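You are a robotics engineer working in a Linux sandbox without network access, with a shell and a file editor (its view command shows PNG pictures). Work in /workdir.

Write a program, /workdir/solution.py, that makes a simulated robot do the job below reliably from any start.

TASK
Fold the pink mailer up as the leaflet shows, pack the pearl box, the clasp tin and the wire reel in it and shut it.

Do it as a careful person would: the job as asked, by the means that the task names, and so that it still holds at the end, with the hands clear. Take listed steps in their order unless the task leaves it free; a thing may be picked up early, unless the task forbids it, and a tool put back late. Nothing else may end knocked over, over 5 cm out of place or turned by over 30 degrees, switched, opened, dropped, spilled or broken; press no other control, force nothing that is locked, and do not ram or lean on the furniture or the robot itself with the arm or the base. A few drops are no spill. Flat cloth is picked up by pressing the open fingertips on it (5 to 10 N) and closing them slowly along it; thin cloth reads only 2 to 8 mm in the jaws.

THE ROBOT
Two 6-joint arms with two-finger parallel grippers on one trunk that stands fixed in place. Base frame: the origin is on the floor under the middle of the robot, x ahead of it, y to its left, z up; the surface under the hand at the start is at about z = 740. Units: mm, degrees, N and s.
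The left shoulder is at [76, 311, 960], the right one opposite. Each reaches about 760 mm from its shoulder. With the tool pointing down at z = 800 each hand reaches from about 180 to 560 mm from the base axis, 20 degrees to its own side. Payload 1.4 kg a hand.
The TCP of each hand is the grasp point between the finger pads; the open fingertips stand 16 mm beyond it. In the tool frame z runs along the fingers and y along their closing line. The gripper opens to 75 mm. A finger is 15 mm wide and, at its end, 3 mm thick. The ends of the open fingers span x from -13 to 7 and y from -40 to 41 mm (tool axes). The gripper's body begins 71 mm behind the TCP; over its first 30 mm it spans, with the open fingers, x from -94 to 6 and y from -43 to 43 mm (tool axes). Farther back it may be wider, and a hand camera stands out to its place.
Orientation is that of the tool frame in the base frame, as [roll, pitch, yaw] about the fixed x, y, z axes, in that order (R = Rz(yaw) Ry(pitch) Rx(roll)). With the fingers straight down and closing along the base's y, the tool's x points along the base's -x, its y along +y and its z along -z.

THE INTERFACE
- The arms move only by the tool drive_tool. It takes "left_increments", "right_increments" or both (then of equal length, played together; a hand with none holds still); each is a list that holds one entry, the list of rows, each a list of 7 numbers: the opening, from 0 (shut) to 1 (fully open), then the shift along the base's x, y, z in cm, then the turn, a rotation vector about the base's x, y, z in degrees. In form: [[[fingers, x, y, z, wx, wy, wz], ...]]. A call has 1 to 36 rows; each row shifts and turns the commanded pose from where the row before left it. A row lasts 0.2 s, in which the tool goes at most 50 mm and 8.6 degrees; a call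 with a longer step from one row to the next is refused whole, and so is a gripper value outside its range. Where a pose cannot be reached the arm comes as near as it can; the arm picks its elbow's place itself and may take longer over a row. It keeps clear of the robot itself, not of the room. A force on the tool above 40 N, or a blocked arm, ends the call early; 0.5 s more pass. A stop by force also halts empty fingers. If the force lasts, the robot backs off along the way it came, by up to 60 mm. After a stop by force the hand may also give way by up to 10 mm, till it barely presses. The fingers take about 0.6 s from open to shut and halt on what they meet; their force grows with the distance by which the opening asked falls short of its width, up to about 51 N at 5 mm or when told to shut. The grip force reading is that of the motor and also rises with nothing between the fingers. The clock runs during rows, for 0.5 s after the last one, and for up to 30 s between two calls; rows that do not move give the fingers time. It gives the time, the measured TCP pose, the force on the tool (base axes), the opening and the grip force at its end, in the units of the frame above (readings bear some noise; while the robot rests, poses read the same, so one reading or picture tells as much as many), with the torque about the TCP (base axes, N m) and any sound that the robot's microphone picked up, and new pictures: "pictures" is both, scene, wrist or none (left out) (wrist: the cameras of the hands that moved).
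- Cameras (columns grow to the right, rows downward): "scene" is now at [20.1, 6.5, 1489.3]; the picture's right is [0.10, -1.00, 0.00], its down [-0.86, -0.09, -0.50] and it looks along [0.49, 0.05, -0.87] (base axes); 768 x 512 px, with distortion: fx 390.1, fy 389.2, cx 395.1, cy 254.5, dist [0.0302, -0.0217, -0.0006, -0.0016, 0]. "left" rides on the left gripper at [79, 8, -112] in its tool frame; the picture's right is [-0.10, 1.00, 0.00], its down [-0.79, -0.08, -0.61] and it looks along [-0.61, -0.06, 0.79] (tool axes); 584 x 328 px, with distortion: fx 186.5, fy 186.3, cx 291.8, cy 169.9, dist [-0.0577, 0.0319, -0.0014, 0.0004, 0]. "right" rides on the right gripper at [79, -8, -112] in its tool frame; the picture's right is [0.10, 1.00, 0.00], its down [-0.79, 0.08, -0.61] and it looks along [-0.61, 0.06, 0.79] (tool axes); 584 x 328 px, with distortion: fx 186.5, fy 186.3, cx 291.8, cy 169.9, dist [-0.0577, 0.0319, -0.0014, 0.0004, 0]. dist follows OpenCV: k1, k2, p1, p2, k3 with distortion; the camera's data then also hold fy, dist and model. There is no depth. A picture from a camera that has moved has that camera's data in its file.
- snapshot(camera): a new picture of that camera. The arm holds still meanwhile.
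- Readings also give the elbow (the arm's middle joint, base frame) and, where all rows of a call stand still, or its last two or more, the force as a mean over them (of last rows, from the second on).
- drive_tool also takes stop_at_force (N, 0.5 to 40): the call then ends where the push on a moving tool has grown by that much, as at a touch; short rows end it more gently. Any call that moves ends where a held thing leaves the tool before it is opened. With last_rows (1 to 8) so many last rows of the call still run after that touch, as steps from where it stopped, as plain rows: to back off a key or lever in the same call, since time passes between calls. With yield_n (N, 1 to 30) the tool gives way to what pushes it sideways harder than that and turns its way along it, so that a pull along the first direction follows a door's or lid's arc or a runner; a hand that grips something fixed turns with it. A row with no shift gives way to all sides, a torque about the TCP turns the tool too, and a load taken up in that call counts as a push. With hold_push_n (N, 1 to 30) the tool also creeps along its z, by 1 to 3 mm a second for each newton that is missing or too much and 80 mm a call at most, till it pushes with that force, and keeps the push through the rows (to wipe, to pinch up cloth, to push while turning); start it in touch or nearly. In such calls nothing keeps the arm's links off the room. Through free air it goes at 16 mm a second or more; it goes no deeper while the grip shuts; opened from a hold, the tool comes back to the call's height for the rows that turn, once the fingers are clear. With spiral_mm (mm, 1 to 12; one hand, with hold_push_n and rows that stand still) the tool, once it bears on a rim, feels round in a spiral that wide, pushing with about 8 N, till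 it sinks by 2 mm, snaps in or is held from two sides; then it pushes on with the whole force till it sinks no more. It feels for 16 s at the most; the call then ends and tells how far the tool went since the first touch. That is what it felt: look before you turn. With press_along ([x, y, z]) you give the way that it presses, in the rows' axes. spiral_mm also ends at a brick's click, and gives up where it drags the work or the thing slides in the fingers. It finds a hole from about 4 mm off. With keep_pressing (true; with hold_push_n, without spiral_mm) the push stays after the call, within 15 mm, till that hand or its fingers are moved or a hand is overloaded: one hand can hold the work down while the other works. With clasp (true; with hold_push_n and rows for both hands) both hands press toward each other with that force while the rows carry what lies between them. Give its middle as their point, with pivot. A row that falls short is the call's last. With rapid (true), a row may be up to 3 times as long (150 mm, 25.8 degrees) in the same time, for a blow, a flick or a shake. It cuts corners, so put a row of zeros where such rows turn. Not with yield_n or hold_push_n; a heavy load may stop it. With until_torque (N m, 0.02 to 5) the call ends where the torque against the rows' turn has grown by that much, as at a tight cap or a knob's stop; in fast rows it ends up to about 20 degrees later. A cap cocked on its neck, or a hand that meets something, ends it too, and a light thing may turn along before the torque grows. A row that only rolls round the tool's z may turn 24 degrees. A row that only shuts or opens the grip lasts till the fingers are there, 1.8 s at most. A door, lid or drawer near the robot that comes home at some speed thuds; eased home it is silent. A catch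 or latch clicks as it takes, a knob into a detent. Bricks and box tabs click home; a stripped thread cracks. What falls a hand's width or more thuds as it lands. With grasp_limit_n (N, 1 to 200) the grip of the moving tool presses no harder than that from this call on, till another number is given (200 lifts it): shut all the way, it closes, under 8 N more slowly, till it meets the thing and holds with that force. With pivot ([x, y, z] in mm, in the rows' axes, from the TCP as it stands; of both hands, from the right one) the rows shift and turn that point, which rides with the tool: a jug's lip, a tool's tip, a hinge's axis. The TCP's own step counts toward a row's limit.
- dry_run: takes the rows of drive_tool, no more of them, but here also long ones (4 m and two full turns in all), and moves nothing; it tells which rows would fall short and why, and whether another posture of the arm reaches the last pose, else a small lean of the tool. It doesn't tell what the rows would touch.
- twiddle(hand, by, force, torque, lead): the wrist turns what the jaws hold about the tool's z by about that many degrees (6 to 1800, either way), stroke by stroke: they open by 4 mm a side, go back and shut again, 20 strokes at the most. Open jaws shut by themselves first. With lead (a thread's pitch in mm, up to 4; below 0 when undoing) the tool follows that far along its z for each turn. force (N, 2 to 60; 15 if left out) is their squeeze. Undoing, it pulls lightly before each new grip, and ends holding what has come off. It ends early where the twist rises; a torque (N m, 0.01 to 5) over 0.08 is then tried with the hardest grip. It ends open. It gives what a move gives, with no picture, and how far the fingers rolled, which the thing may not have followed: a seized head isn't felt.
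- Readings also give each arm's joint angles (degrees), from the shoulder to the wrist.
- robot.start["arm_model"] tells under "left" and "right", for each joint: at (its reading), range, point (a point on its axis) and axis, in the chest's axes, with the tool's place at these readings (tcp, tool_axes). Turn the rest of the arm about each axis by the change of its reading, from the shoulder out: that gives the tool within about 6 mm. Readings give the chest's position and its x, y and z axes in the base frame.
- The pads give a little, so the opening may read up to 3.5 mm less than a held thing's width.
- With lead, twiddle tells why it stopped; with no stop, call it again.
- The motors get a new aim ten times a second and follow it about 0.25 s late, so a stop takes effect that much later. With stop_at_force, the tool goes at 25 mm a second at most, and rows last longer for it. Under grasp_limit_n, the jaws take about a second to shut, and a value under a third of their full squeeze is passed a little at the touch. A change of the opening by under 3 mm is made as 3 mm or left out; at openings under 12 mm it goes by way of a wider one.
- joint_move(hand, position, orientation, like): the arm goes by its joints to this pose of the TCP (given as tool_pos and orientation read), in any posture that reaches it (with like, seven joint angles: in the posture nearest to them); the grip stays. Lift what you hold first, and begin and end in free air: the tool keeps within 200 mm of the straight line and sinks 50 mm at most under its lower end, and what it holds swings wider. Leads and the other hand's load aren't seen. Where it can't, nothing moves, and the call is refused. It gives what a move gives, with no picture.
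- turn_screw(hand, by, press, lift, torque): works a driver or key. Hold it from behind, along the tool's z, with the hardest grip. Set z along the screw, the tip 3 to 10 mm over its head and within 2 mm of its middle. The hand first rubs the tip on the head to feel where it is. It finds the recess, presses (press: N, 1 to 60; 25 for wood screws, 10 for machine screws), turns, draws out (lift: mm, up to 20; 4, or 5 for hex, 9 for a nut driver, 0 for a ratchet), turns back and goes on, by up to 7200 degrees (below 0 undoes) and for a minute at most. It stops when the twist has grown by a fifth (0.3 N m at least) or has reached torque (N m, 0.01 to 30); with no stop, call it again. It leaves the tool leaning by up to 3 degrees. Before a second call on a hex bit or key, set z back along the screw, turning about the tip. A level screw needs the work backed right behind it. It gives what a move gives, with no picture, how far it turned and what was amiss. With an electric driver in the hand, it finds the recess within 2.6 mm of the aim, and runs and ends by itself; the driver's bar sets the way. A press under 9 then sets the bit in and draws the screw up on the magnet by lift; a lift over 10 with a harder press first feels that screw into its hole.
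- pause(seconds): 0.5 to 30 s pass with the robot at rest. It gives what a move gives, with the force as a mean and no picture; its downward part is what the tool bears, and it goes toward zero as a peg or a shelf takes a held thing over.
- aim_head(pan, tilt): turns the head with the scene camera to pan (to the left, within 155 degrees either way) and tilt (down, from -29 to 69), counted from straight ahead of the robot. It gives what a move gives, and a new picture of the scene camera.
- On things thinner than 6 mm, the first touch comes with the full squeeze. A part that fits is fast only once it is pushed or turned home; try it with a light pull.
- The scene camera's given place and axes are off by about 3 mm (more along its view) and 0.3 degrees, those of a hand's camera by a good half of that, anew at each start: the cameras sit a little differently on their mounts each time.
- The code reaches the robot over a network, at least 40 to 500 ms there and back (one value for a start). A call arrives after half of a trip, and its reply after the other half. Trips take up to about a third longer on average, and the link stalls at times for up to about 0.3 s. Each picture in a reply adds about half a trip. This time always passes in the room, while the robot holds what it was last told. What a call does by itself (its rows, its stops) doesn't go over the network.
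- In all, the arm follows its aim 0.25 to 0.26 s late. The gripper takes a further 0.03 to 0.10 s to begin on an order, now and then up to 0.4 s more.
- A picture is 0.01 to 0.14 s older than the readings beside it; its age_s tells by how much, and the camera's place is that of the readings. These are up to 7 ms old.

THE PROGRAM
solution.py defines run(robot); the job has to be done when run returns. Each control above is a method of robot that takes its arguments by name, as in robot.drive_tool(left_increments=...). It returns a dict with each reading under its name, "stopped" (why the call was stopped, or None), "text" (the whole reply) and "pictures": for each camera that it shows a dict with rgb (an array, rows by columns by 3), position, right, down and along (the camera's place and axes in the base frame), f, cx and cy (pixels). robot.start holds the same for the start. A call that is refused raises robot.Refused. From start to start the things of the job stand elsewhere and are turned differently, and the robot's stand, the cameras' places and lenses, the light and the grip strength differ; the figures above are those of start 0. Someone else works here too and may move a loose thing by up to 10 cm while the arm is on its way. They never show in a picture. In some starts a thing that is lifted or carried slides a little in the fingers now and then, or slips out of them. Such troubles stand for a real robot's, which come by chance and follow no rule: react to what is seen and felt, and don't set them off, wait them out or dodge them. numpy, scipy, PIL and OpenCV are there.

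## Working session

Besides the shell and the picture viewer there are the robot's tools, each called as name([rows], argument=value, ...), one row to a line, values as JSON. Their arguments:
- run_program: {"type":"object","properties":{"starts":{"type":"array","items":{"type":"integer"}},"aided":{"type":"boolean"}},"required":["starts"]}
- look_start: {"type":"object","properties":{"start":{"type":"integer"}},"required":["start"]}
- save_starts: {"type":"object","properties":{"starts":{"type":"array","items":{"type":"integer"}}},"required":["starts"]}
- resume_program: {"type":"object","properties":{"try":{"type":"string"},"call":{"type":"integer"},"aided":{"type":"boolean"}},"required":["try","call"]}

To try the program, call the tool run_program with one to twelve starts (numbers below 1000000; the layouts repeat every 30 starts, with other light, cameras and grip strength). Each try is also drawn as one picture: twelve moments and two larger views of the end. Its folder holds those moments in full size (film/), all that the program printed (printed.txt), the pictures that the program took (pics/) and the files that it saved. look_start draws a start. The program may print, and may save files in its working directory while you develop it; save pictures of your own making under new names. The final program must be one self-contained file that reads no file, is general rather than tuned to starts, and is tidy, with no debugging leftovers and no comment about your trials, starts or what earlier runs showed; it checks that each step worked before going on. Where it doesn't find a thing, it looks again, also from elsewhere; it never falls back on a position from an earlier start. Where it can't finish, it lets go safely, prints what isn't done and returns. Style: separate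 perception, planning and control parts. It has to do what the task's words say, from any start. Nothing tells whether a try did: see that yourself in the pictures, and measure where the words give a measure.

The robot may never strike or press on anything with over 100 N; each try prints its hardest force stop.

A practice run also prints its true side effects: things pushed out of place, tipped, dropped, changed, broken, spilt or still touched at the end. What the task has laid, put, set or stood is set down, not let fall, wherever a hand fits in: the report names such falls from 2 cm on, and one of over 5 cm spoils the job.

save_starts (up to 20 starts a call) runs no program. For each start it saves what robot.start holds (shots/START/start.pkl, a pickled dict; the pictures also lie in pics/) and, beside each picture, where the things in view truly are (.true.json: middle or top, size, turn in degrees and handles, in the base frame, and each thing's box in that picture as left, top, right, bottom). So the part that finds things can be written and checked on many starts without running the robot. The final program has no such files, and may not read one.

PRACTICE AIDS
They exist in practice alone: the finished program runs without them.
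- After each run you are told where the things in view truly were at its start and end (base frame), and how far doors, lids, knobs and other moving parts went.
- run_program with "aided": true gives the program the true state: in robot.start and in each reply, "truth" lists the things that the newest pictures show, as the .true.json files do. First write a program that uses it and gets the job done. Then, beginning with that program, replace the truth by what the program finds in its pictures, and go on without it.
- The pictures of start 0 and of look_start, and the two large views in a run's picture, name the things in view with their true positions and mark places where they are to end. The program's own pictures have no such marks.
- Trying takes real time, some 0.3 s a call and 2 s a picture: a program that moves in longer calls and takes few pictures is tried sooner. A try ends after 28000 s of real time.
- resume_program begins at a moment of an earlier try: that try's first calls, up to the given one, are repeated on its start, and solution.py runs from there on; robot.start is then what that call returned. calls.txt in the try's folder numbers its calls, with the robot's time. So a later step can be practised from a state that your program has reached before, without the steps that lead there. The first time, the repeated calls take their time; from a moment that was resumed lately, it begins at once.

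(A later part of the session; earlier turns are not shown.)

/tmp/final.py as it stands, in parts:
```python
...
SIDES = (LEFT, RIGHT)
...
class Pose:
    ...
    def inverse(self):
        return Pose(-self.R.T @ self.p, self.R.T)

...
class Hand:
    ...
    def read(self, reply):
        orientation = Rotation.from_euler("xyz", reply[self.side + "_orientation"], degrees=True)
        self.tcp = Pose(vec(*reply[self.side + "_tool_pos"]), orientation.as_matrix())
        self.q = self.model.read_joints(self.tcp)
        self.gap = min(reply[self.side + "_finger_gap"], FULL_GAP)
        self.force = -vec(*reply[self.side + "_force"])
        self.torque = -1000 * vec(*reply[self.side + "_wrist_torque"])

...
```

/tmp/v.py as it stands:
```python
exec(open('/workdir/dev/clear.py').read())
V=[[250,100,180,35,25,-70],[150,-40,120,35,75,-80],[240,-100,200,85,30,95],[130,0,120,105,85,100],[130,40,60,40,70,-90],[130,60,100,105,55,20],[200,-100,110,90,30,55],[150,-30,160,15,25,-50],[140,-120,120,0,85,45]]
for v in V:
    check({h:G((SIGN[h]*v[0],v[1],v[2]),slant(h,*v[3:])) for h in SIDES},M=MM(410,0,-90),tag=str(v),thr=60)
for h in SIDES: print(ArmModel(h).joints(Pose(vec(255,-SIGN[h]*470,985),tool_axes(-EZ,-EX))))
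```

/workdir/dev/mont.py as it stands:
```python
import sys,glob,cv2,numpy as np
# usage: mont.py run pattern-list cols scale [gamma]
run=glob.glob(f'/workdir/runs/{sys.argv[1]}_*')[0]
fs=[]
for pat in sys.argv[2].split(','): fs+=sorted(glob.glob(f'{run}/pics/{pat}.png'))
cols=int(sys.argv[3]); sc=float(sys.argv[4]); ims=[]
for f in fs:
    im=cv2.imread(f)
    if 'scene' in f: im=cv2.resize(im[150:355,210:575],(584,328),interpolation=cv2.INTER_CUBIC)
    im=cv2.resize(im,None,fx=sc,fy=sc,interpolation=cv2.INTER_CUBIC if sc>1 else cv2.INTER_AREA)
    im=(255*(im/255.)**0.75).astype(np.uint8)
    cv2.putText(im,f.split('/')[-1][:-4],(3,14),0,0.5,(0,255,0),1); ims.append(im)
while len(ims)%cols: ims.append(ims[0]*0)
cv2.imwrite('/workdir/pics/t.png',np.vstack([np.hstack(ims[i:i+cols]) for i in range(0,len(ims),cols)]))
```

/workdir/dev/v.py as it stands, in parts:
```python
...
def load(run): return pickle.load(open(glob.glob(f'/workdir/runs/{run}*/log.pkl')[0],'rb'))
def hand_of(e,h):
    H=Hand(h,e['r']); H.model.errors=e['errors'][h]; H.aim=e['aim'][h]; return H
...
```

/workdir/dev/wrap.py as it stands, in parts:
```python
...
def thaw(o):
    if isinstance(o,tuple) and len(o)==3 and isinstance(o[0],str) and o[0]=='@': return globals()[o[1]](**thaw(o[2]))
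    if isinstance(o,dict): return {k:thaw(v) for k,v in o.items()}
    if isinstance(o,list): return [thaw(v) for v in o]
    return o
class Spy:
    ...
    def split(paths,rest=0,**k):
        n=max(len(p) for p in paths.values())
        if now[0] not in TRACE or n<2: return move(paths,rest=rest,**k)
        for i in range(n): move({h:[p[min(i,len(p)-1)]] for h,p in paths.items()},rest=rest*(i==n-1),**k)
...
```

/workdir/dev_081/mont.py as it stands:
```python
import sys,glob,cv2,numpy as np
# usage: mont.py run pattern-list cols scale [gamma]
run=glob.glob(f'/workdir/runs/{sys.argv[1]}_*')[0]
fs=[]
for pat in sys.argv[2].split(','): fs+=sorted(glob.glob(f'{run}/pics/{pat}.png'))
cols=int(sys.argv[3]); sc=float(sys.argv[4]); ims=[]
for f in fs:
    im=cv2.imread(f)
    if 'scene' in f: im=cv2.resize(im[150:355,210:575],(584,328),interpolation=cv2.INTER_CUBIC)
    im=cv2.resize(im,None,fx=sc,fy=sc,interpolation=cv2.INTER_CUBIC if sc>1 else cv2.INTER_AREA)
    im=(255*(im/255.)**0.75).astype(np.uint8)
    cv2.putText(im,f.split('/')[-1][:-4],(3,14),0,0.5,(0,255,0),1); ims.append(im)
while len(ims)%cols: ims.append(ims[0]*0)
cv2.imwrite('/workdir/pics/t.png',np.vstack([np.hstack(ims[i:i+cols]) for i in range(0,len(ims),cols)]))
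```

```bash
cd /workdir && python3 dev/v.py 106 490 617 l LOW,LWT,LIW,LBE,LFE | grep -v right_wal
```

```text
495 roll_side l[-254 -7 70] e[1 1 0] F[-2 1 0] g0 => [442, -3] -91 t0 LBE91? LFE88? LIW19 LOW0? LWT0
498 roll_side l[-245 -8 7] e[0 0 -1] F[-1 2 -2] g0 => [442, -3] -91 t0 LBE91? LFE88? LIW19 LOW0 LWT0
501 roll_side l[-217 -7 4] e[0 1 -4] F[1 1 0] g0 => [442, -3] -91 t0 LBE91? LFE88? LIW19 LOW0 LWT0
504 roll_side l[-218 -9 5] e[-1 -1 -3] F[1 0 0] g0 => [442, -3] -91 t0 LBE91? LFE88? LIW19 LOW0 LWT0
507 roll_side l[-207 -6 35] e[0 2 0] F[1 -1 1] g0 => [442, -3] -91 t0 LBE91 LFE88 LIW27 LOW5 LWT4
510 roll_side l[-178 -7 74] e[-2 1 -3] F[2 -2 0] g0 => [442, -3] -91 t0 LBE91 LFE88 LIW34 LOW26 LWT8
513 roll_side l[-140 -6 93] e[0 2 -1] F[3 -1 1] g0 => [442, -3] -91 t0 LBE91 LFE88 LIW35 LOW51 LWT9
516 roll_side l[-137 -5 87] e[0 3 0] F[1 0 0] g15 => [442, -3] -91 t0 LBE91 LFE88 LIW34 LOW56 LWT8
519 roll_side l[-135 -7 82] e[0 1 0] F[2 0 0] g30 => [442, -3] -91 t0 LBE91 LFE88 LIW33 LOW59 LWT8
522 roll_side l[-130 -6 77] e[0 1 2] F[1 0 -1] g45 => [442, -3] -91 t0 LBE91 LFE88 LIW32 LOW64 LWT8
525 roll_side l[-126 -6 71] e[0 0 1] F[3 0 -2] g58 => [442, -3] -91 t0 LBE91 LFE88 LIW32 LOW67 LWT7
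528 roll_side l[-100 -5 68] e[1 -1 1] F[1 -2 0] g58 => [442, -3] -91 t0 LBE91 LFE90 LIW29 LOW90 LWT6
531 roll_side l[-86 0 64] e[2 3 5] F[2 0 -1] g54 => [442, -3] -91 t0 LBE91 LFE90 LIW41 LOW90 LWT44
534 roll_side l[-73 -2 51] e[10 4 7] F[2 0 -1] g48 => [442, -3] -91 t0 LBE91 LFE90 LIW46 LOW90 LWT67
537 roll_side l[-77 0 40] e[5 7 6] F[-1 -2 -2] g42 => [442, -3] -91 t0 LBE91 LFE89 LIW66 LOW89 LWT67
540 roll_side l[-79 -2 30] e[5 6 5] F[2 1 -2] g34 => [442, -3] -91 t0 LBE91 LFE90 LIW78 LOW90 LWT70
543 roll_side l[-87 -3 22] e[3 5 3] F[-1 -3 -1] g20 => [442, -3] -91 t0 LBE91 LFE90 LIW90 LOW90 LWT77
546 roll_side l[-91 -2 21] e[4 6 2] F[-2 -2 1] g20 => [442, -3] -90 t0 LBE90 LFE89 LIW91 LOW89 LWT77
549 snap_tabs l[-94 -1 22] e[1 7 2] F[-1 0 1] g8 => [443, -3] -91 t0 LBE90 LFE90 LIW112 LOW90 LWT68
552 snap_tabs l[-94 -2 22] e[1 6 2] F[0 -1 0] g9 => [443, -3] -91 t0 LBE90 LFE90 LIW112 LOW90 LWT68
555 snap_tabs l[-92 -3 20] e[3 5 0] F[0 -2 -11] g9 => [443, -3] -91 t0 LBE90 LFE90 LIW111 LOW90 LWT69
558 snap_tabs l[-95 -1 21] e[0 7 1] F[0 1 1] g9 => [443, -3] -91 t0 LBE90 LFE90 LIW110 LOW90 LWT70
561 snap_tabs l[-95 -1 21] e[0 7 1] F[-2 -2 1] g8 => [443, -3] -91 t0 LBE90 LFE90 LIW110 LOW90 LWT70
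564 snap_tabs l[-95 -1 21] e[0 7 1] F[-2 -1 1] g9 => [443, -3] -91 t0 LBE90 LFE90 LIW111 LOW90 LWT69
567 snap_tabs l[-92 -3 19] e[3 5 0] F[-1 -2 -14] g9 => [443, -2] -91 t0 LBE90 LFE90 LIW110 LOW90 LWT70
570 snap_tabs l[-95 -1 21] e[0 7 2] F[-3 -4 1] g9 => [443, -2] -91 t0 LBE90 LFE90 LIW110 LOW90 LWT70
573 snap_tabs l[-94 -2 21] e[1 6 1] F[0 0 0] g8 => [443, -2] -91 t0 LBE90 LFE90 LIW110 LOW90 LWT70
576 snap_tabs l[-94 -2 21] e[1 6 1] F[0 -1 0] g9 => [443, -2] -91 t0 LBE90 LFE90 LIW110 LOW90 LWT70
579 snap_tabs l[-92 -4 17] e[3 4 -2] F[-2 -3 -9] g9 => [443, -2] -91 t0 LBE90 LFE90 LIW109 LOW90 LWT71
582 snap_tabs l[-95 -2 19] e[0 6 -1] F[-3 -4 2] g9 => [443, -2] -91 t0 LBE90 LFE90 LIW109 LOW90 LWT71
585 roll_side l[-93 -3 21] e[1 5 2] F[-1 -1 2] g30 => [443, -2] -90 t0 LBE90 LFE89 LIW103 LOW89 LWT64
588 roll_side l[-96 -40 83] e[-2 3 2] F[0 -2 0] g30 => [443, -2] -90 t0 LBE89 LFE88 LIW66 LOW52 LWT43
591 roll_side l[-125 -41 107] e[-1 2 2] F[0 0 1] g30 => [443, -2] -90 t0 LBE89? LFE88 LIW66 LOW51 LWT43
594 finish l[-199 -49 192] e[1 1 2] F[0 -3 -1] g0 => [443, -2] -90 t0 LBE89 LFE88 LIW66? LOW51? LWT43?
597 finish l[-199 -49 192] e[1 1 2] F[0 -1 0] g0 => [443, -2] -90 t0 LBE89 LFE88 LIW66? LOW51? LWT43?
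600 finish l[-199 -49 192] e[1 1 2] F[-1 -1 0] g0 => [443, -2] -90 t0 LBE89 LFE88 LIW66? LOW51? LWT43?
603 finish l[-199 -49 192] e[1 1 2] F[0 -1 0] g0 => [443, -2] -90 t0 LBE89 LFE88 LIW66? LOW51? LWT43?
606 finish l[-199 -49 192] e[1 1 2] F[0 -1 0] g0 => [443, -2] -90 t0 LBE89 LFE88 LIW66? LOW51? LWT43?
609 finish l[-199 -49 192] e[1 1 2] F[0 0 0] g0 => [443, -2] -90 t0 LBE89? LFE88? LIW66? LOW51? LWT43
612 finish l[-199 -49 192] e[1 1 2] F[0 0 0] g0 => [443, -2] -90 t0 LBE89? LFE88 LIW66 LOW51 LWT43 => [443, -2] -90 t0 LBE89? LFE88 LIW66 LOW51 LWT43
```

```bash
cd /workdir && ls runs/106_start0/pics | sed -n 40,110p | tr '\n' ' '; for r in 105_start8 105_start3; do echo $r; python3 dev/v.py $r 380 640 lr XX | grep -E "snap_tabs|roll_side" | awk '{print}' | cut -c1-110 | head -70; done
```

```text
490_left.png 492_scene.json 492_scene.png 493_left.json 493_left.png 495_scene.json 495_scene.png 496_left.json 496_left.png 498_scene.json 498_scene.png 499_left.json 499_left.png 501_scene.json 501_scene.png 502_left.json 502_left.png 504_scene.json 504_scene.png 505_left.json 505_left.png 507_scene.json 507_scene.png 508_left.json 508_left.png 510_scene.json 510_scene.png 511_left.json 511_left.png 513_scene.json 513_scene.png 514_left.json 514_left.png 516_scene.json 516_scene.png 517_left.json 517_left.png 519_scene.json 519_scene.png 520_left.json 520_left.png 522_scene.json 522_scene.png 523_left.json 523_left.png 525_scene.json 525_scene.png 526_left.json 526_left.png 528_scene.json 528_scene.png 529_left.json 529_left.png 531_scene.json 531_scene.png 532_left.json 532_left.png 534_scene.json 534_scene.png 535_left.json 535_left.png 537_scene.json 537_scene.png 538_left.json 538_left.png 540_scene.json 540_scene.png 541_left.json 541_left.png 543_scene.json 543_scene.png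 105_start8
402 roll_side l[-257 -10 74] e[-2 -2 4] F[-2 2 0] g0 r[57 -10 4] e[-1 -1 1] F[-1 0 -15] g0
403 roll_side l[-245 -10 10] e[0 -2 2] F[-1 3 -2] g0 r[57 -10 4] e[-1 -1 1] F[0 0 -15] g0
404 roll_side l[-246 -8 8] e[-1 0 0] F[0 1 0] g0 r[57 -10 4] e[-1 -1 1] F[1 0 -15] g0
405 roll_side l[-218 -9 5] e[-1 -1 -3] F[2 -2 3] g0 r[57 -10 4] e[-1 -1 1] F[1 0 -15] g0
406 roll_side l[-178 -10 76] e[-2 -2 0] F[2 -3 2] g0 r[57 -11 4] e[-1 -2 1] F[0 2 -15] g0
407 roll_side l[-136 -10 84] e[-1 -3 2] F[2 0 -1] g30 r[57 -10 5] e[-1 -1 2] F[1 0 -14] g0
408 roll_side l[-102 -8 70] e[-1 -5 4] F[1 0 0] g58 r[56 -11 5] e[-2 -2 2] F[0 0 -13] g0
409 roll_side l[-75 -5 45] e[7 2 11] F[2 0 -4] g42 r[56 -10 5] e[-2 -1 2] F[1 1 -14] g0
410 roll_side l[-89 -4 28] e[6 4 9] F[1 3 -1] g20 r[58 -10 5] e[0 -1 2] F[0 1 -14] g0
411 snap_tabs l[-93 -3 29] e[2 5 9] F[0 0 0] g8 r[58 -10 5] e[0 -1 2] F[0 1 -15] g0
412 snap_tabs l[-93 -3 29] e[1 5 9] F[0 0 -1] g9 r[58 -10 5] e[0 -1 2] F[0 1 -15] g0
413 snap_tabs l[-92 -3 26] e[2 5 7] F[-1 0 -15] g9 r[58 -10 5] e[0 -1 2] F[1 1 -14] g0
414 snap_tabs l[-94 -3 27] e[1 5 7] F[1 0 0] g9 r[58 -10 5] e[0 -1 2] F[0 1 -17] g0
415 snap_tabs l[-93 -3 26] e[2 5 7] F[-1 -2 -1] g9 r[58 -10 5] e[0 -1 2] F[-1 0 -15] g0
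416 snap_tabs l[-93 -3 26] e[2 5 7] F[-1 -2 0] g9 r[58 -10 5] e[0 -1 2] F[0 1 -16] g0
417 snap_tabs l[-92 -4 26] e[2 4 6] F[-1 -2 -16] g9 r[58 -10 5] e[0 -1 2] F[1 0 -14] g0
418 snap_tabs l[-94 -3 27] e[1 5 7] F[-3 -2 0] g9 r[58 -10 5] e[0 -1 2] F[0 2 -16] g0
419 snap_tabs l[-93 -3 26] e[2 5 7] F[-1 -2 1] g9 r[58 -10 5] e[0 -1 2] F[0 2 -16] g0
420 snap_tabs l[-93 -3 26] e[2 5 7] F[-1 -1 0] g9 r[58 -10 5] e[0 -1 2] F[0 1 -15] g0
421 snap_tabs l[-93 -8 15] e[2 0 -4] F[-2 -4 -7] g10 r[58 -10 5] e[0 -1 2] F[0 0 -16] g0
422 snap_tabs l[-94 -9 15] e[0 -1 -4] F[-1 0 6] g10 r[58 -10 5] e[0 -1 2] F[-1 2 -19] g0
423 roll_side l[-94 -9 14] e[1 -1 -6] F[1 1 0] g30 r[58 -10 5] e[0 -1 2] F[0 -1 -14] g0
424 roll_side l[-124 -44 110] e[1 -1 5] F[-1 0 3] g30 r[58 -10 5] e[0 -1 2] F[-1 1 -15] g0
447 roll_side l[-92 -41 86] e[-3 -1 3] F[0 1 0] g44 r[57 -11 5] e[-1 -2 2] F[1 1 -15] g0
448 roll_side l[-89 -8 28] e[-1 -1 1] F[2 2 -1] g44 r[57 -11 5] e[-1 -2 2] F[0 1 -15] g0
449 roll_side l[-87 -6 29] e[0 1 2] F[1 3 -1] g44 r[57 -11 5] e[-1 -2 2] F[-1 0 -15] g0
450 roll_side l[-85 -7 29] e[2 1 2] F[0 0 -2] g44 r[57 -11 5] e[-1 -2 2] F[0 2 -14] g0
451 roll_side l[-88 -6 27] e[-1 1 0] F[0 0 -1] g44 r[57 -11 5] e[-1 -2 2] F[0 0 -15] g0
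452 roll_side l[-88 -15 11] e[2 -7 -8] F[1 1 0] g22 r[57 -11 5] e[-1 -2 2] F[1 1 -15] g0
453 roll_side l[-96 -10 23] e[-1 -2 3] F[0 0 1] g19 r[57 -11 4] e[-1 -2 1] F[-1 1 -15] g0
454 snap_tabs l[-95 -10 23] e[0 -2 4] F[-1 0 0] g9 r[56 -11 4] e[-2 -2 1] F[0 1 -14] g0
455 snap_tabs l[-95 -10 23] e[0 -2 4] F[0 0 0] g9 r[56 -11 4] e[-2 -2 1] F[-1 1 -15] g0
456 snap_tabs l[-93 -10 23] e[2 -2 3] F[0 -1 -14] g9 r[56 -11 4] e[-2 -2 1] F[0 0 -15] g0
457 snap_tabs l[-95 -10 23] e[-1 -2 3] F[-1 1 4] g9 r[56 -11 4] e[-2 -2 1] F[0 2 -16] g0
458 snap_tabs l[-95 -10 22] e[0 -2 3] F[-2 0 2] g9 r[56 -11 4] e[-2 -2 1] F[0 1 -16] g0
459 snap_tabs l[-95 -10 22] e[0 -2 3] F[-2 0 2] g9 r[56 -11 4] e[-2 -2 1] F[0 1 -15] g0
460 snap_tabs l[-94 -10 22] e[1 -2 3] F[-2 -1 -14] g9 r[56 -11 4] e[-2 -2 1] F[0 1 -13] g0
461 snap_tabs l[-95 -10 22] e[0 -2 3] F[0 2 0] g9 r[56 -11 4] e[-2 -2 1] F[-1 1 -17] g0
462 snap_tabs l[-94 -10 22] e[0 -2 3] F[0 0 0] g9 r[56 -11 4] e[-2 -2 1] F[-1 2 -16] g0
463 snap_tabs l[-94 -10 22] e[1 -2 3] F[-1 -1 0] g9 r[56 -11 4] e[-2 -2 1] F[0 1 -15] g0
464 snap_tabs l[-94 -14 12] e[1 -6 -7] F[-2 -2 -7] g10 r[56 -11 4] e[-2 -2 1] F[1 1 -15] g0
465 snap_tabs l[-96 -13 13] e[-1 -5 -7] F[-2 -1 4] g10 r[56 -11 4] e[-2 -2 1] F[0 2 -16] g0
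466 roll_side l[-95 -14 12] e[0 -6 -7] F[0 0 0] g30 r[56 -11 4] e[-2 -2 1] F[0 2 -15] g0
467 roll_side l[-126 -44 110] e[-2 -1 4] F[-2 -1 2] g30 r[56 -11 4] e[-2 -2 1] F[-2 0 -14] g0
481 roll_side l[-92 -41 85] e[-3 -1 3] F[1 2 0] g43 r[58 -10 4] e[0 -1 1] F[0 2 -17] g0
482 roll_side l[-89 -42 78] e[0 -2 -4] F[1 1 -1] g43 r[58 -10 4] e[0 -1 1] F[0 2 -18] g0
483 roll_side l[-86 -11 21] e[2 -3 -4] F[1 2 -1] g43 r[58 -10 4] e[0 -1 1] F[0 3 -18] g0
484 roll_side l[-88 -6 23] e[1 1 -2] F[0 1 0] g43 r[58 -10 4] e[0 -1 1] F[0 2 -16] g0
485 roll_side l[-87 -6 25] e[1 2 -1] F[0 -1 1] g43 r[58 -10 4] e[0 -1 1] F[0 3 -18] g0
486 roll_side l[-90 -9 26] e[-2 -1 1] F[-2 -3 2] g43 r[58 -10 4] e[0 -1 1] F[0 2 -18] g0
487 roll_side l[-89 -12 19] e[0 -4 0] F[0 0 0] g22 r[58 -10 4] e[0 -1 1] F[0 2 -17] g0
488 roll_side l[-94 -8 17] e[1 0 -2] F[0 0 1] g19 r[57 -11 5] e[-1 -2 2] F[0 1 -16] g0
489 snap_tabs l[-95 -8 17] e[0 0 -2] F[-1 -1 1] g9 r[57 -11 5] e[-1 -2 2] F[-1 1 -15] g0
490 snap_tabs l[-95 -8 17] e[0 0 -2] F[-1 1 0] g9 r[57 -11 5] e[-1 -2 2] F[0 0 -16] g0
491 snap_tabs l[-93 -8 16] e[2 0 -3] F[-2 -2 -13] g9 r[57 -11 5] e[-1 -2 2] F[0 0 -13] g0
492 snap_tabs l[-94 -8 16] e[1 0 -3] F[2 1 0] g9 r[57 -11 5] e[-1 -2 2] F[-1 1 -16] g0
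493 snap_tabs l[-94 -8 16] e[1 0 -3] F[0 1 1] g9 r[57 -11 5] e[-1 -2 2] F[0 1 -16] g0
494 snap_tabs l[-94 -8 16] e[1 0 -3] F[1 0 2] g9 r[57 -11 5] e[-1 -2 2] F[-1 0 -16] g0
495 snap_tabs l[-93 -8 16] e[2 0 -4] F[-2 -1 -14] g9 r[57 -11 5] e[-1 -2 2] F[-1 0 -13] g0
496 snap_tabs l[-95 -7 16] e[0 1 -3] F[1 3 -1] g9 r[57 -11 5] e[-1 -2 2] F[0 1 -16] g0
497 snap_tabs l[-95 -8 16] e[0 0 -3] F[0 0 -1] g9 r[57 -11 5] e[-1 -2 2] F[0 0 -15] g0
498 snap_tabs l[-94 -8 16] e[1 0 -3] F[1 1 1] g9 r[57 -11 5] e[-1 -2 2] F[-1 1 -16] g0
499 snap_tabs l[-93 -11 10] e[2 -3 -9] F[-2 -3 -9] g10 r[57 -11 5] e[-1 -2 2] F[0 0 -15] g0
500 snap_tabs l[-94 -12 9] e[1 -4 -11] F[0 1 0] g9 r[57 -11 5] e[-1 -2 2] F[-1 3 -17] g0
501 roll_side l[-94 -11 12] e[0 -3 -8] F[-1 -1 0] g30 r[57 -11 5] e[-1 -2 2] F[0 2 -15] g0
502 roll_side l[-122 -46 102] e[2 -3 -3] F[0 0 1] g30 r[57 -11 5] e[-1 -2 2] F[-1 1 -14] g0
517 roll_side l[-88 -41 83] e[1 -1 -4] F[1 0 0] g48 r[58 -10 4] e[0 -1 1] F[0 1 -16] g0
518 roll_side l[-84 -10 26] e[1 -3 -5] F[1 2 -1] g48 r[58 -10 4] e[0 -1 1] F[0 3 -17] g0
519 roll_side l[-86 -5 29] e[0 2 -1] F[-2 0 2] g48 r[58 -10 4] e[0 -1 1] F[-1 2 -17] g0
520 roll_side l[-86 -6 29] e[0 2 -1] F[0 0 0] g48 r[58 -10 4] e[0 -1 1] F[0 1 -17] g0
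105_start3
390 roll_side l[-258 -8 68] e[-3 0 -2] F[-2 2 0] g0 r[58 -11 4] e[0 -2 1] F[-2 1 -16] g0
391 roll_side l[-247 -9 9] e[-2 -1 1] F[-1 3 -1] g0 r[58 -11 4] e[0 -2 1] F[0 3 -16] g0
392 roll_side l[-245 -9 6] e[0 -1 -2] F[-1 1 -1] g0 r[58 -11 4] e[0 -2 1] F[-1 2 -16] g0
393 roll_side l[-244 -7 7] e[1 1 -1] F[-1 0 0] g0 r[58 -11 4] e[0 -2 1] F[-2 2 -16] g0
394 roll_side l[-244 -8 8] e[1 0 0] F[-1 0 0] g0 r[58 -11 4] e[0 -2 1] F[-2 1 -16] g0
395 roll_side l[-217 -10 7] e[0 -2 -1] F[0 -1 1] g0 r[58 -11 4] e[0 -2 1] F[1 2 -15] g0
396 roll_side l[-181 -9 74] e[-5 -1 -3] F[0 2 0] g0 r[57 -12 5] e[-1 -3 2] F[-1 1 -15] g0
397 roll_side l[-136 -8 81] e[-1 -1 0] F[1 -1 -2] g30 r[57 -11 5] e[-1 -2 2] F[0 0 -16] g0
398 roll_side l[-103 -7 66] e[-1 -4 -1] F[2 -1 -1] g58 r[57 -11 5] e[-1 -2 2] F[-1 1 -15] g0
399 roll_side l[-76 -5 39] e[6 2 5] F[4 3 -2] g41 r[57 -11 5] e[-1 -2 2] F[-2 2 -14] g0
400 roll_side l[-86 -3 25] e[9 5 5] F[0 2 -2] g26 r[58 -11 5] e[0 -2 2] F[0 2 -16] g0
401 snap_tabs l[-93 -4 25] e[2 4 6] F[-1 -1 -2] g8 r[58 -10 5] e[0 -1 2] F[0 2 -18] g0
402 snap_tabs l[-93 -4 25] e[2 4 6] F[0 -1 -2] g9 r[58 -10 5] e[0 -1 2] F[0 1 -16] g0
403 snap_tabs l[-93 -4 24] e[2 4 4] F[-2 -1 -14] g9 r[58 -10 5] e[0 -1 2] F[0 1 -16] g0
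404 snap_tabs l[-94 -3 23] e[0 5 3] F[2 2 0] g9 r[58 -10 5] e[0 -1 2] F[0 2 -18] g0
405 roll_side l[-95 -7 22] e[-1 1 2] F[0 0 -1] g30 r[58 -10 5] e[0 -1 2] F[-1 3 -17] g0
406 roll_side l[-127 -42 105] e[-2 1 0] F[-1 -2 0] g30 r[58 -10 5] e[0 -1 2] F[-1 2 -16] g0
423 roll_side l[-59 -12 5] e[-1 -3 2] F[2 2 -16] g0 r[253 -7 73] e[-2 1 3] F[1 2 0] g0
424 roll_side l[-59 -12 5] e[-1 -3 2] F[0 2 -14] g0 r[243 -7 9] e[-2 1 1] F[0 -1 0] g0
425 roll_side l[-59 -12 5] e[-1 -3 2] F[1 2 -14] g0 r[244 -8 7] e[-1 0 -1] F[-2 -3 2] g0
426 roll_side l[-59 -12 5] e[-1 -3 2] F[1 2 -16] g0 r[245 -9 7] e[0 -1 -1] F[1 1 -1] g0
427 roll_side l[-59 -12 5] e[-1 -3 2] F[1 3 -15] g0 r[245 -9 8] e[0 -1 0] F[0 1 0] g0
428 roll_side l[-59 -12 5] e[-1 -3 2] F[0 2 -15] g0 r[219 -10 5] e[2 -2 -3] F[-2 -3 2] g0
429 roll_side l[-58 -12 5] e[0 -3 2] F[1 3 -18] g0 r[177 -7 76] e[1 1 -1] F[-2 -3 2] g0
430 roll_side l[-58 -12 5] e[0 -3 2] F[2 3 -18] g0 r[134 -7 85] e[-1 1 4] F[-2 0 -1] g30
431 roll_side l[-58 -12 5] e[0 -3 2] F[1 3 -18] g0 r[99 -5 67] e[-3 -1 1] F[-1 -2 0] g58
432 roll_side l[-59 -12 5] e[-1 -3 2] F[2 2 -16] g0 r[72 -5 39] e[-10 3 5] F[-3 2 -4] g42
433 roll_side l[-55 -6 11] e[3 3 8] F[0 0 0] g0 r[85 -2 34] e[-10 6 14] F[0 1 0] g20
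452 roll_side l[-58 -9 5] e[0 0 2] F[-1 2 -16] g0 r[192 -25 105] e[1 -1 -1] F[0 0 0] g65
453 roll_side l[-58 -9 5] e[0 0 2] F[-2 2 -17] g0 r[142 -2 70] e[2 0 -1] F[0 2 -1] g65
454 roll_side l[-58 -9 5] e[0 0 2] F[0 2 -18] g0 r[141 1 71] e[0 3 1] F[0 -1 1] g65
455 roll_side l[-58 -9 5] e[0 0 2] F[-1 2 -17] g0 r[141 -3 69] e[1 -1 -2] F[1 -1 0] g65
456 roll_side l[-58 -9 5] e[0 0 2] F[0 1 -18] g0 r[141 -4 68] e[0 -2 -2] F[0 -1 2] g65
457 roll_side l[-58 -9 5] e[0 0 2] F[-1 2 -17] g0 r[88 -6 54] e[-1 -4 -5] F[-1 0 0] g54
458 roll_side l[-57 -10 5] e[1 -1 2] F[0 2 -12] g0 r[73 -5 49] e[-9 2 15] F[-4 5 -11] g43
459 roll_side l[-58 -9 6] e[0 0 3] F[0 0 -15] g0 r[89 -8 18] e[-6 0 -2] F[1 -1 0] g19
460 snap_tabs l[-58 -9 6] e[0 0 3] F[-1 0 -14] g0 r[91 -7 18] e[-3 1 -1] F[1 -2 0] g8
461 snap_tabs l[-58 -9 6] e[0 0 3] F[-1 0 -15] g0 r[92 -7 18] e[-3 1 -1] F[2 -1 -1] g9
462 snap_tabs l[-58 -9 5] e[0 0 2] F[-1 0 -15] g0 r[90 -8 17] e[-5 0 -3] F[1 -1 -14] g9
463 snap_tabs l[-58 -9 5] e[0 0 2] F[0 2 -17] g0 r[92 -7 17] e[-3 1 -3] F[0 2 1] g9
464 roll_side l[-58 -9 5] e[0 0 2] F[0 1 -15] g0 r[95 -6 17] e[0 2 -2] F[-1 1 0] g30
465 roll_side l[-58 -9 5] e[0 0 2] F[1 1 -15] g0 r[126 -42 104] e[1 1 -1] F[2 -2 0] g30
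```

```bash
cd /workdir && python3 dev/mont.py 106 535_left,541_left,547_left,556_left,580_left,586_left,534_scene,555_scene,585_scene 3 0.9
```

```text
(no output)
```

View /workdir/pics/t.png

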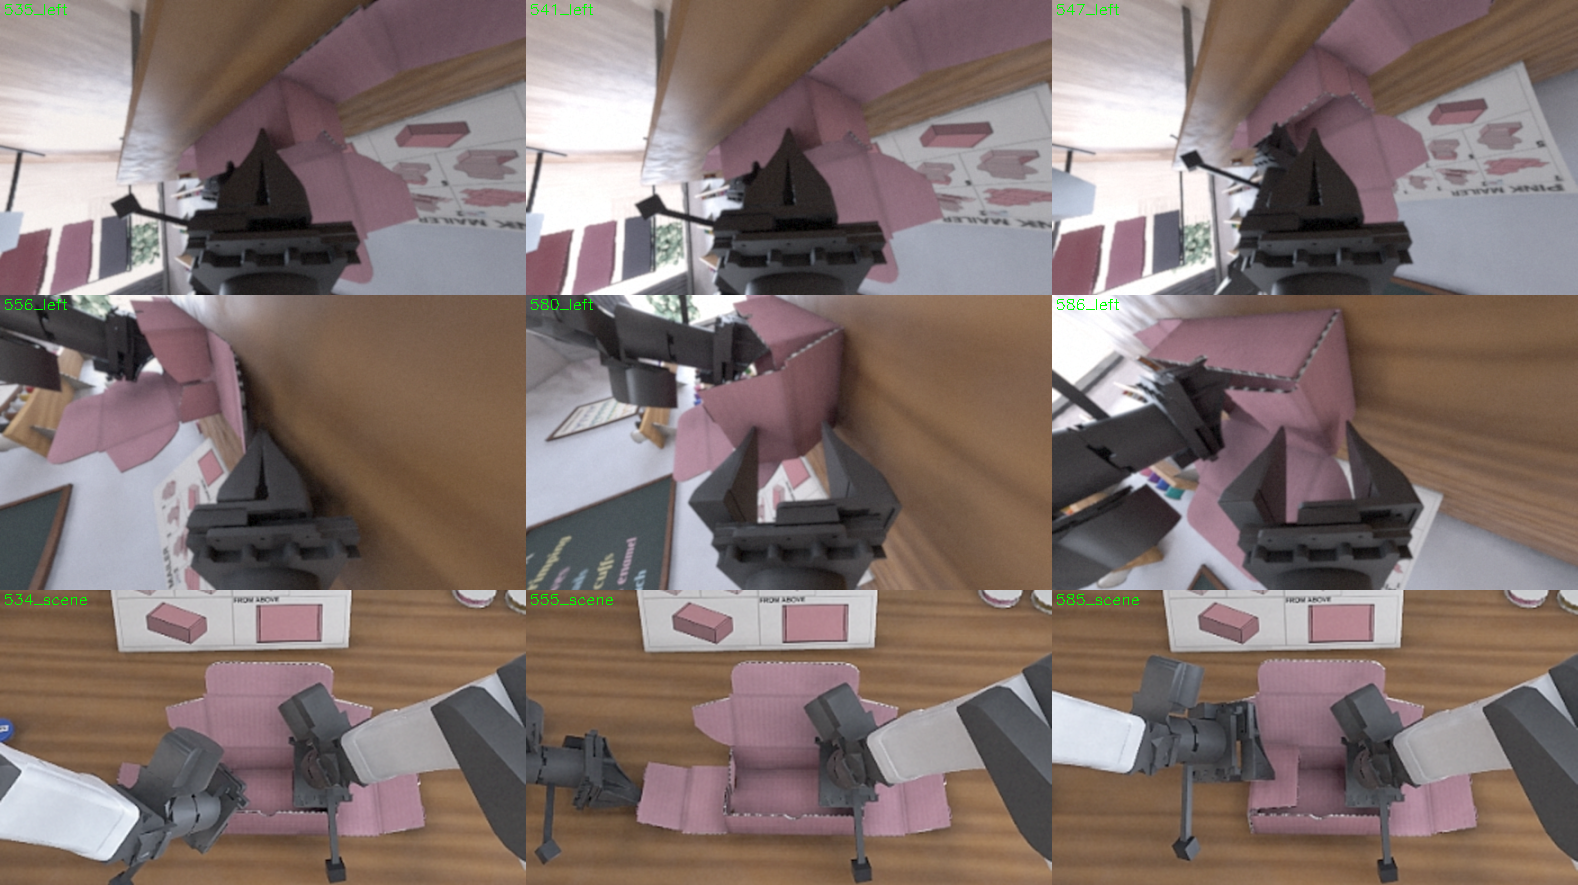

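```bash
cd /workdir && python3 dev/mont.py 106 592_left,598_left,604_left,613_left,637_left,643_left,591_scene,612_scene,642_scene 3 0.9
```

```text
(no output)
```

View /workdir/pics/t.png

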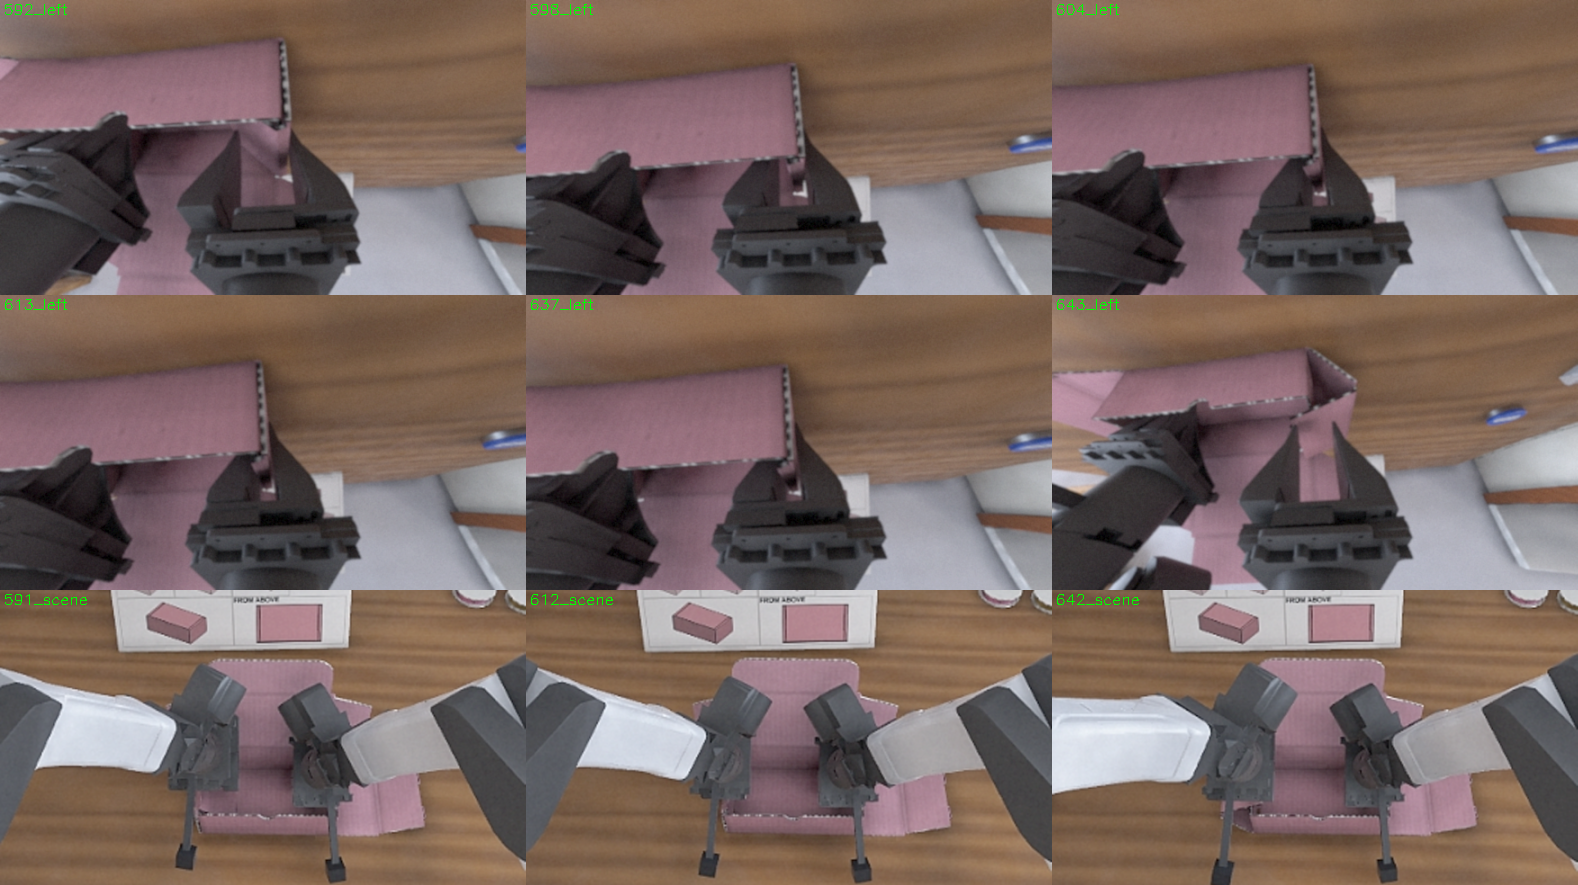

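```bash
cd /workdir && cat > dev/snaps.py <<'E'
import sys,glob,pickle
exec(open('/workdir/dev/v.py').read().split("if __name__")[0])
for d in sorted(glob.glob('/workdir/runs/*/log.pkl')):
    name=d.split('/')[-2]
    if not int(sys.argv[1])<=int(name[:3])<=int(sys.argv[2]): continue
    try: L=pickle.load(open(d,'rb'))['log']
    except Exception as ex: continue
    out=[];last=None
    for e in L:
        if e.get('where')!='snap_tabs':
            if out: print(name,' '.join(out)); out=[]
            continue
        r=e['r']
        if 'left_tool_pos' in r:
            F=thaw(e['frame']); hs={h:hand_of(e,h) for h in SIDES}
            h=max(SIDES,key=lambda h:abs((F.inverse()@hs[h].tip).p[0])); H=hs[h]; t=(F.inverse()@H.tip).p
            if not out: out.append(f"{e['n']} {h[0]} BW{e['ang'].get('back wall',0):.0f} FW{e['ang'].get('front wall',0):.0f}")
            out.append(f"[{abs(t[0]):.0f},{t[1]:.0f},{t[2]:.0f} g{H.gap:.1f} gf{r[h+'_gripper_force']:.0f} F{(F.R.T@H.force)[2]:.0f}]"+'*'*(r.get('heard') or '').count('click'))
        elif 'scene' in r['pictures'] and out:
            out.append(f"T{e['ang'][h+' wall top']:.0f}/{e['ang'][h+' inner wall']:.0f}")
E
python3 dev/snaps.py 60 106 | cut -c1-420
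```

```text
105_start0 440 l BW91 FW87 [93,-1,25 g8.4 gf50 F-1] [94,-1,25 g9.0 gf11 F-2] [92,-3,21 g9.2 gf9 F-10] [93,-2,22 g9.2 gf10 F1] [93,-2,22 g8.4 gf51 F-1] [93,-2,22 g9.0 gf16 F0] [92,-3,21 g9.0 gf16 F-13] [94,-2,22 g9.0 gf16 F-1] [93,-2,21 g8.4 gf51 F-0] [93,-2,21 g9.2 gf9 F-0] [92,-6,14 g9.2 gf9 F-10] [94,-5,15 g9.2 gf8 F-0]
105_start0 501 l BW91 FW87 [95,-6,19 g8.4 gf46 F1] [95,-6,19 g8.8 gf11 F0] [93,-7,15 g9.0 gf9 F-10] [93,-7,15 g9.0 gf9 F0] [95,-7,15 g8.4 gf51 F0] [94,-6,15 g8.8 gf16 F0] [93,-7,14 g8.8 gf16 F-14] [95,-6,16 g8.8 gf15 F0] [95,-7,15 g8.4 gf51 F-1] [94,-7,15 g9.0 gf9 F-0] [93,-13,5 g9.4 gf5 F-8] [95,-12,7 g9.2 gf4 F7]
105_start0 535 l BW91 FW87 [95,-6,18 g8.2 gf50 F0] [95,-6,18 g8.8 gf12 F0] [92,-7,15 g9.0 gf10 F-11] [92,-7,16 g9.0 gf10 F1] [94,-6,15 g8.4 gf51 F-0] [94,-6,15 g8.8 gf15 F0] [93,-7,14 g8.8 gf16 F-13] [93,-6,15 g8.8 gf16 F-0] [95,-6,15 g8.4 gf51 F0] [94,-6,15 g9.0 gf8 F1] [93,-12,5 g9.4 gf6 F-8] [95,-11,7 g9.2 gf5 F5]
105_start3 401 l BW87 FW84 [93,-4,25 g8.5 gf55 F-2] [93,-4,25 g9.2 gf9 F-2] [93,-4,24 g9.3 gf10 F-14]** [94,-3,23 g9.3 gf10 F0]
105_start3 460 r BW87 FW91 [91,-7,18 g8.5 gf55 F-0] [92,-7,18 g9.2 gf9 F-1] [90,-8,17 g9.3 gf10 F-14]** [92,-7,17 g9.3 gf10 F1]
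105_start8 411 l BW91 FW83 [93,-3,29 g8.4 gf58 F0] [93,-3,29 g9.0 gf10 F-1] [92,-3,26 g9.2 gf10 F-15] [94,-3,27 g9.2 gf10 F0] [93,-3,26 g8.6 gf58 F-1] [93,-3,26 g9.0 gf15 F0] [92,-4,26 g9.0 gf15 F-16] [94,-3,27 g9.0 gf15 F0] [93,-3,26 g8.6 gf58 F1] [93,-3,26 g9.2 gf10 F-0] [93,-8,15 g9.5 gf5 F-7] [94,-9,15 g9.5 gf5 F6]
105_start8 454 l BW91 FW91 [95,-10,23 g8.6 gf58 F-0] [95,-10,23 g9.2 gf10 F0] [93,-10,23 g9.2 gf9 F-14] [95,-10,23 g9.2 gf10 F4] [95,-10,22 g8.6 gf58 F2] [95,-10,22 g9.0 gf15 F2] [94,-10,22 g9.0 gf15 F-14] [95,-10,22 g9.0 gf15 F0] [94,-10,22 g8.6 gf58 F0] [94,-10,22 g9.2 gf10 F0] [94,-14,12 g9.5 gf6 F-7] [96,-13,13 g9.5 gf5 F4]
105_start8 489 l BW91 FW89 [95,-8,17 g8.6 gf58 F1] [95,-8,17 g9.2 gf10 F0] [93,-8,16 g9.2 gf10 F-13] [94,-8,16 g9.2 gf10 F0] [94,-8,16 g8.6 gf58 F1] [94,-8,16 g9.0 gf15 F2] [93,-8,16 g9.0 gf15 F-14] [95,-7,16 g9.0 gf15 F-1] [95,-8,16 g8.6 gf58 F-1] [94,-8,16 g9.2 gf10 F1] [93,-11,10 g9.5 gf6 F-9] [94,-12,9 g9.2 gf6 F-0]
105_start8 524 l BW91 FW86 [95,-9,14 g8.6 gf58 F-0] [95,-9,14 g9.2 gf10 F-0] [93,-9,13 g9.2 gf10 F-13] [94,-9,13 g9.2 gf10 F-0] [95,-8,13 g8.6 gf58 F-0] [95,-9,13 g9.0 gf15 F-0] [93,-9,13 g9.0 gf15 F-14] [95,-9,13 g9.0 gf16 F3] [95,-9,13 g8.6 gf58 F2] [95,-9,13 g9.2 gf10 F3] [93,-9,12 g9.2 gf10 F-14] [94,-9,13 g9.2 gf10 F2]
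105_start8 562 r BW91 FW86 [88,-3,36 g16.5 gf54 F-7]
105_start8 586 r BW91 FW91 [93,-8,26 g8.8 gf22 F-1] [93,-8,26 g8.8 gf21 F-2] [91,-9,25 g8.8 gf22 F-17] [94,-7,26 g8.8 gf21 F-2] [94,-8,26 g8.8 gf21 F-2] [94,-8,26 g8.8 gf21 F-2] [92,-9,25 g8.8 gf21 F-17] [94,-8,26 g8.8 gf22 F-2] [94,-8,26 g8.8 gf21 F-3] [94,-8,26 g8.8 gf21 F-2] [91,-9,25 g8.8 gf21 F-16] [93,-8,26 g8.8 gf22 F-2]
105_start8 621 r BW90 FW91 [93,-6,24 g8.4 gf58 F0] [93,-6,24 g9.0 gf9 F-0] [91,-7,22 g9.2 gf11 F-13] [94,-6,23 g9.2 gf10 F1] [93,-6,22 g8.6 gf58 F-0] [94,-6,22 g9.0 gf15 F1] [91,-7,21 g9.0 gf15 F-13] [94,-6,23 g9.0 gf15 F2] [94,-6,23 g8.6 gf58 F1] [94,-6,23 g9.2 gf10 F1] [91,-7,21 g9.2 gf10 F-14]** [93,-7,22 g9.2 gf10 F-1]
106_start0 549 l BW91 FW86 [94,-1,22 g8.4 gf52 F1] T68/112 [94,-2,22 g9.0 gf11 F0] T68/112 [92,-3,20 g9.0 gf10 F-11] T69/111 [95,-1,21 g9.0 gf10 F1] T70/110 [95,-1,21 g8.4 gf51 F1] T70/110 [95,-1,21 g8.8 gf16 F1] T69/111 [92,-3,19 g8.8 gf16 F-14] T70/110 [95,-1,21 g8.8 gf16 F1] T70/110 [94,-2,21 g8.4 gf51 F-0] T70/110 [94,-2,21 g9.0 gf9 F0] T70/110 [92,-4,17 g9.0 gf9 F-9] T71/109 [95,-2,19 g9.0 gf9 F2] T71/109
```

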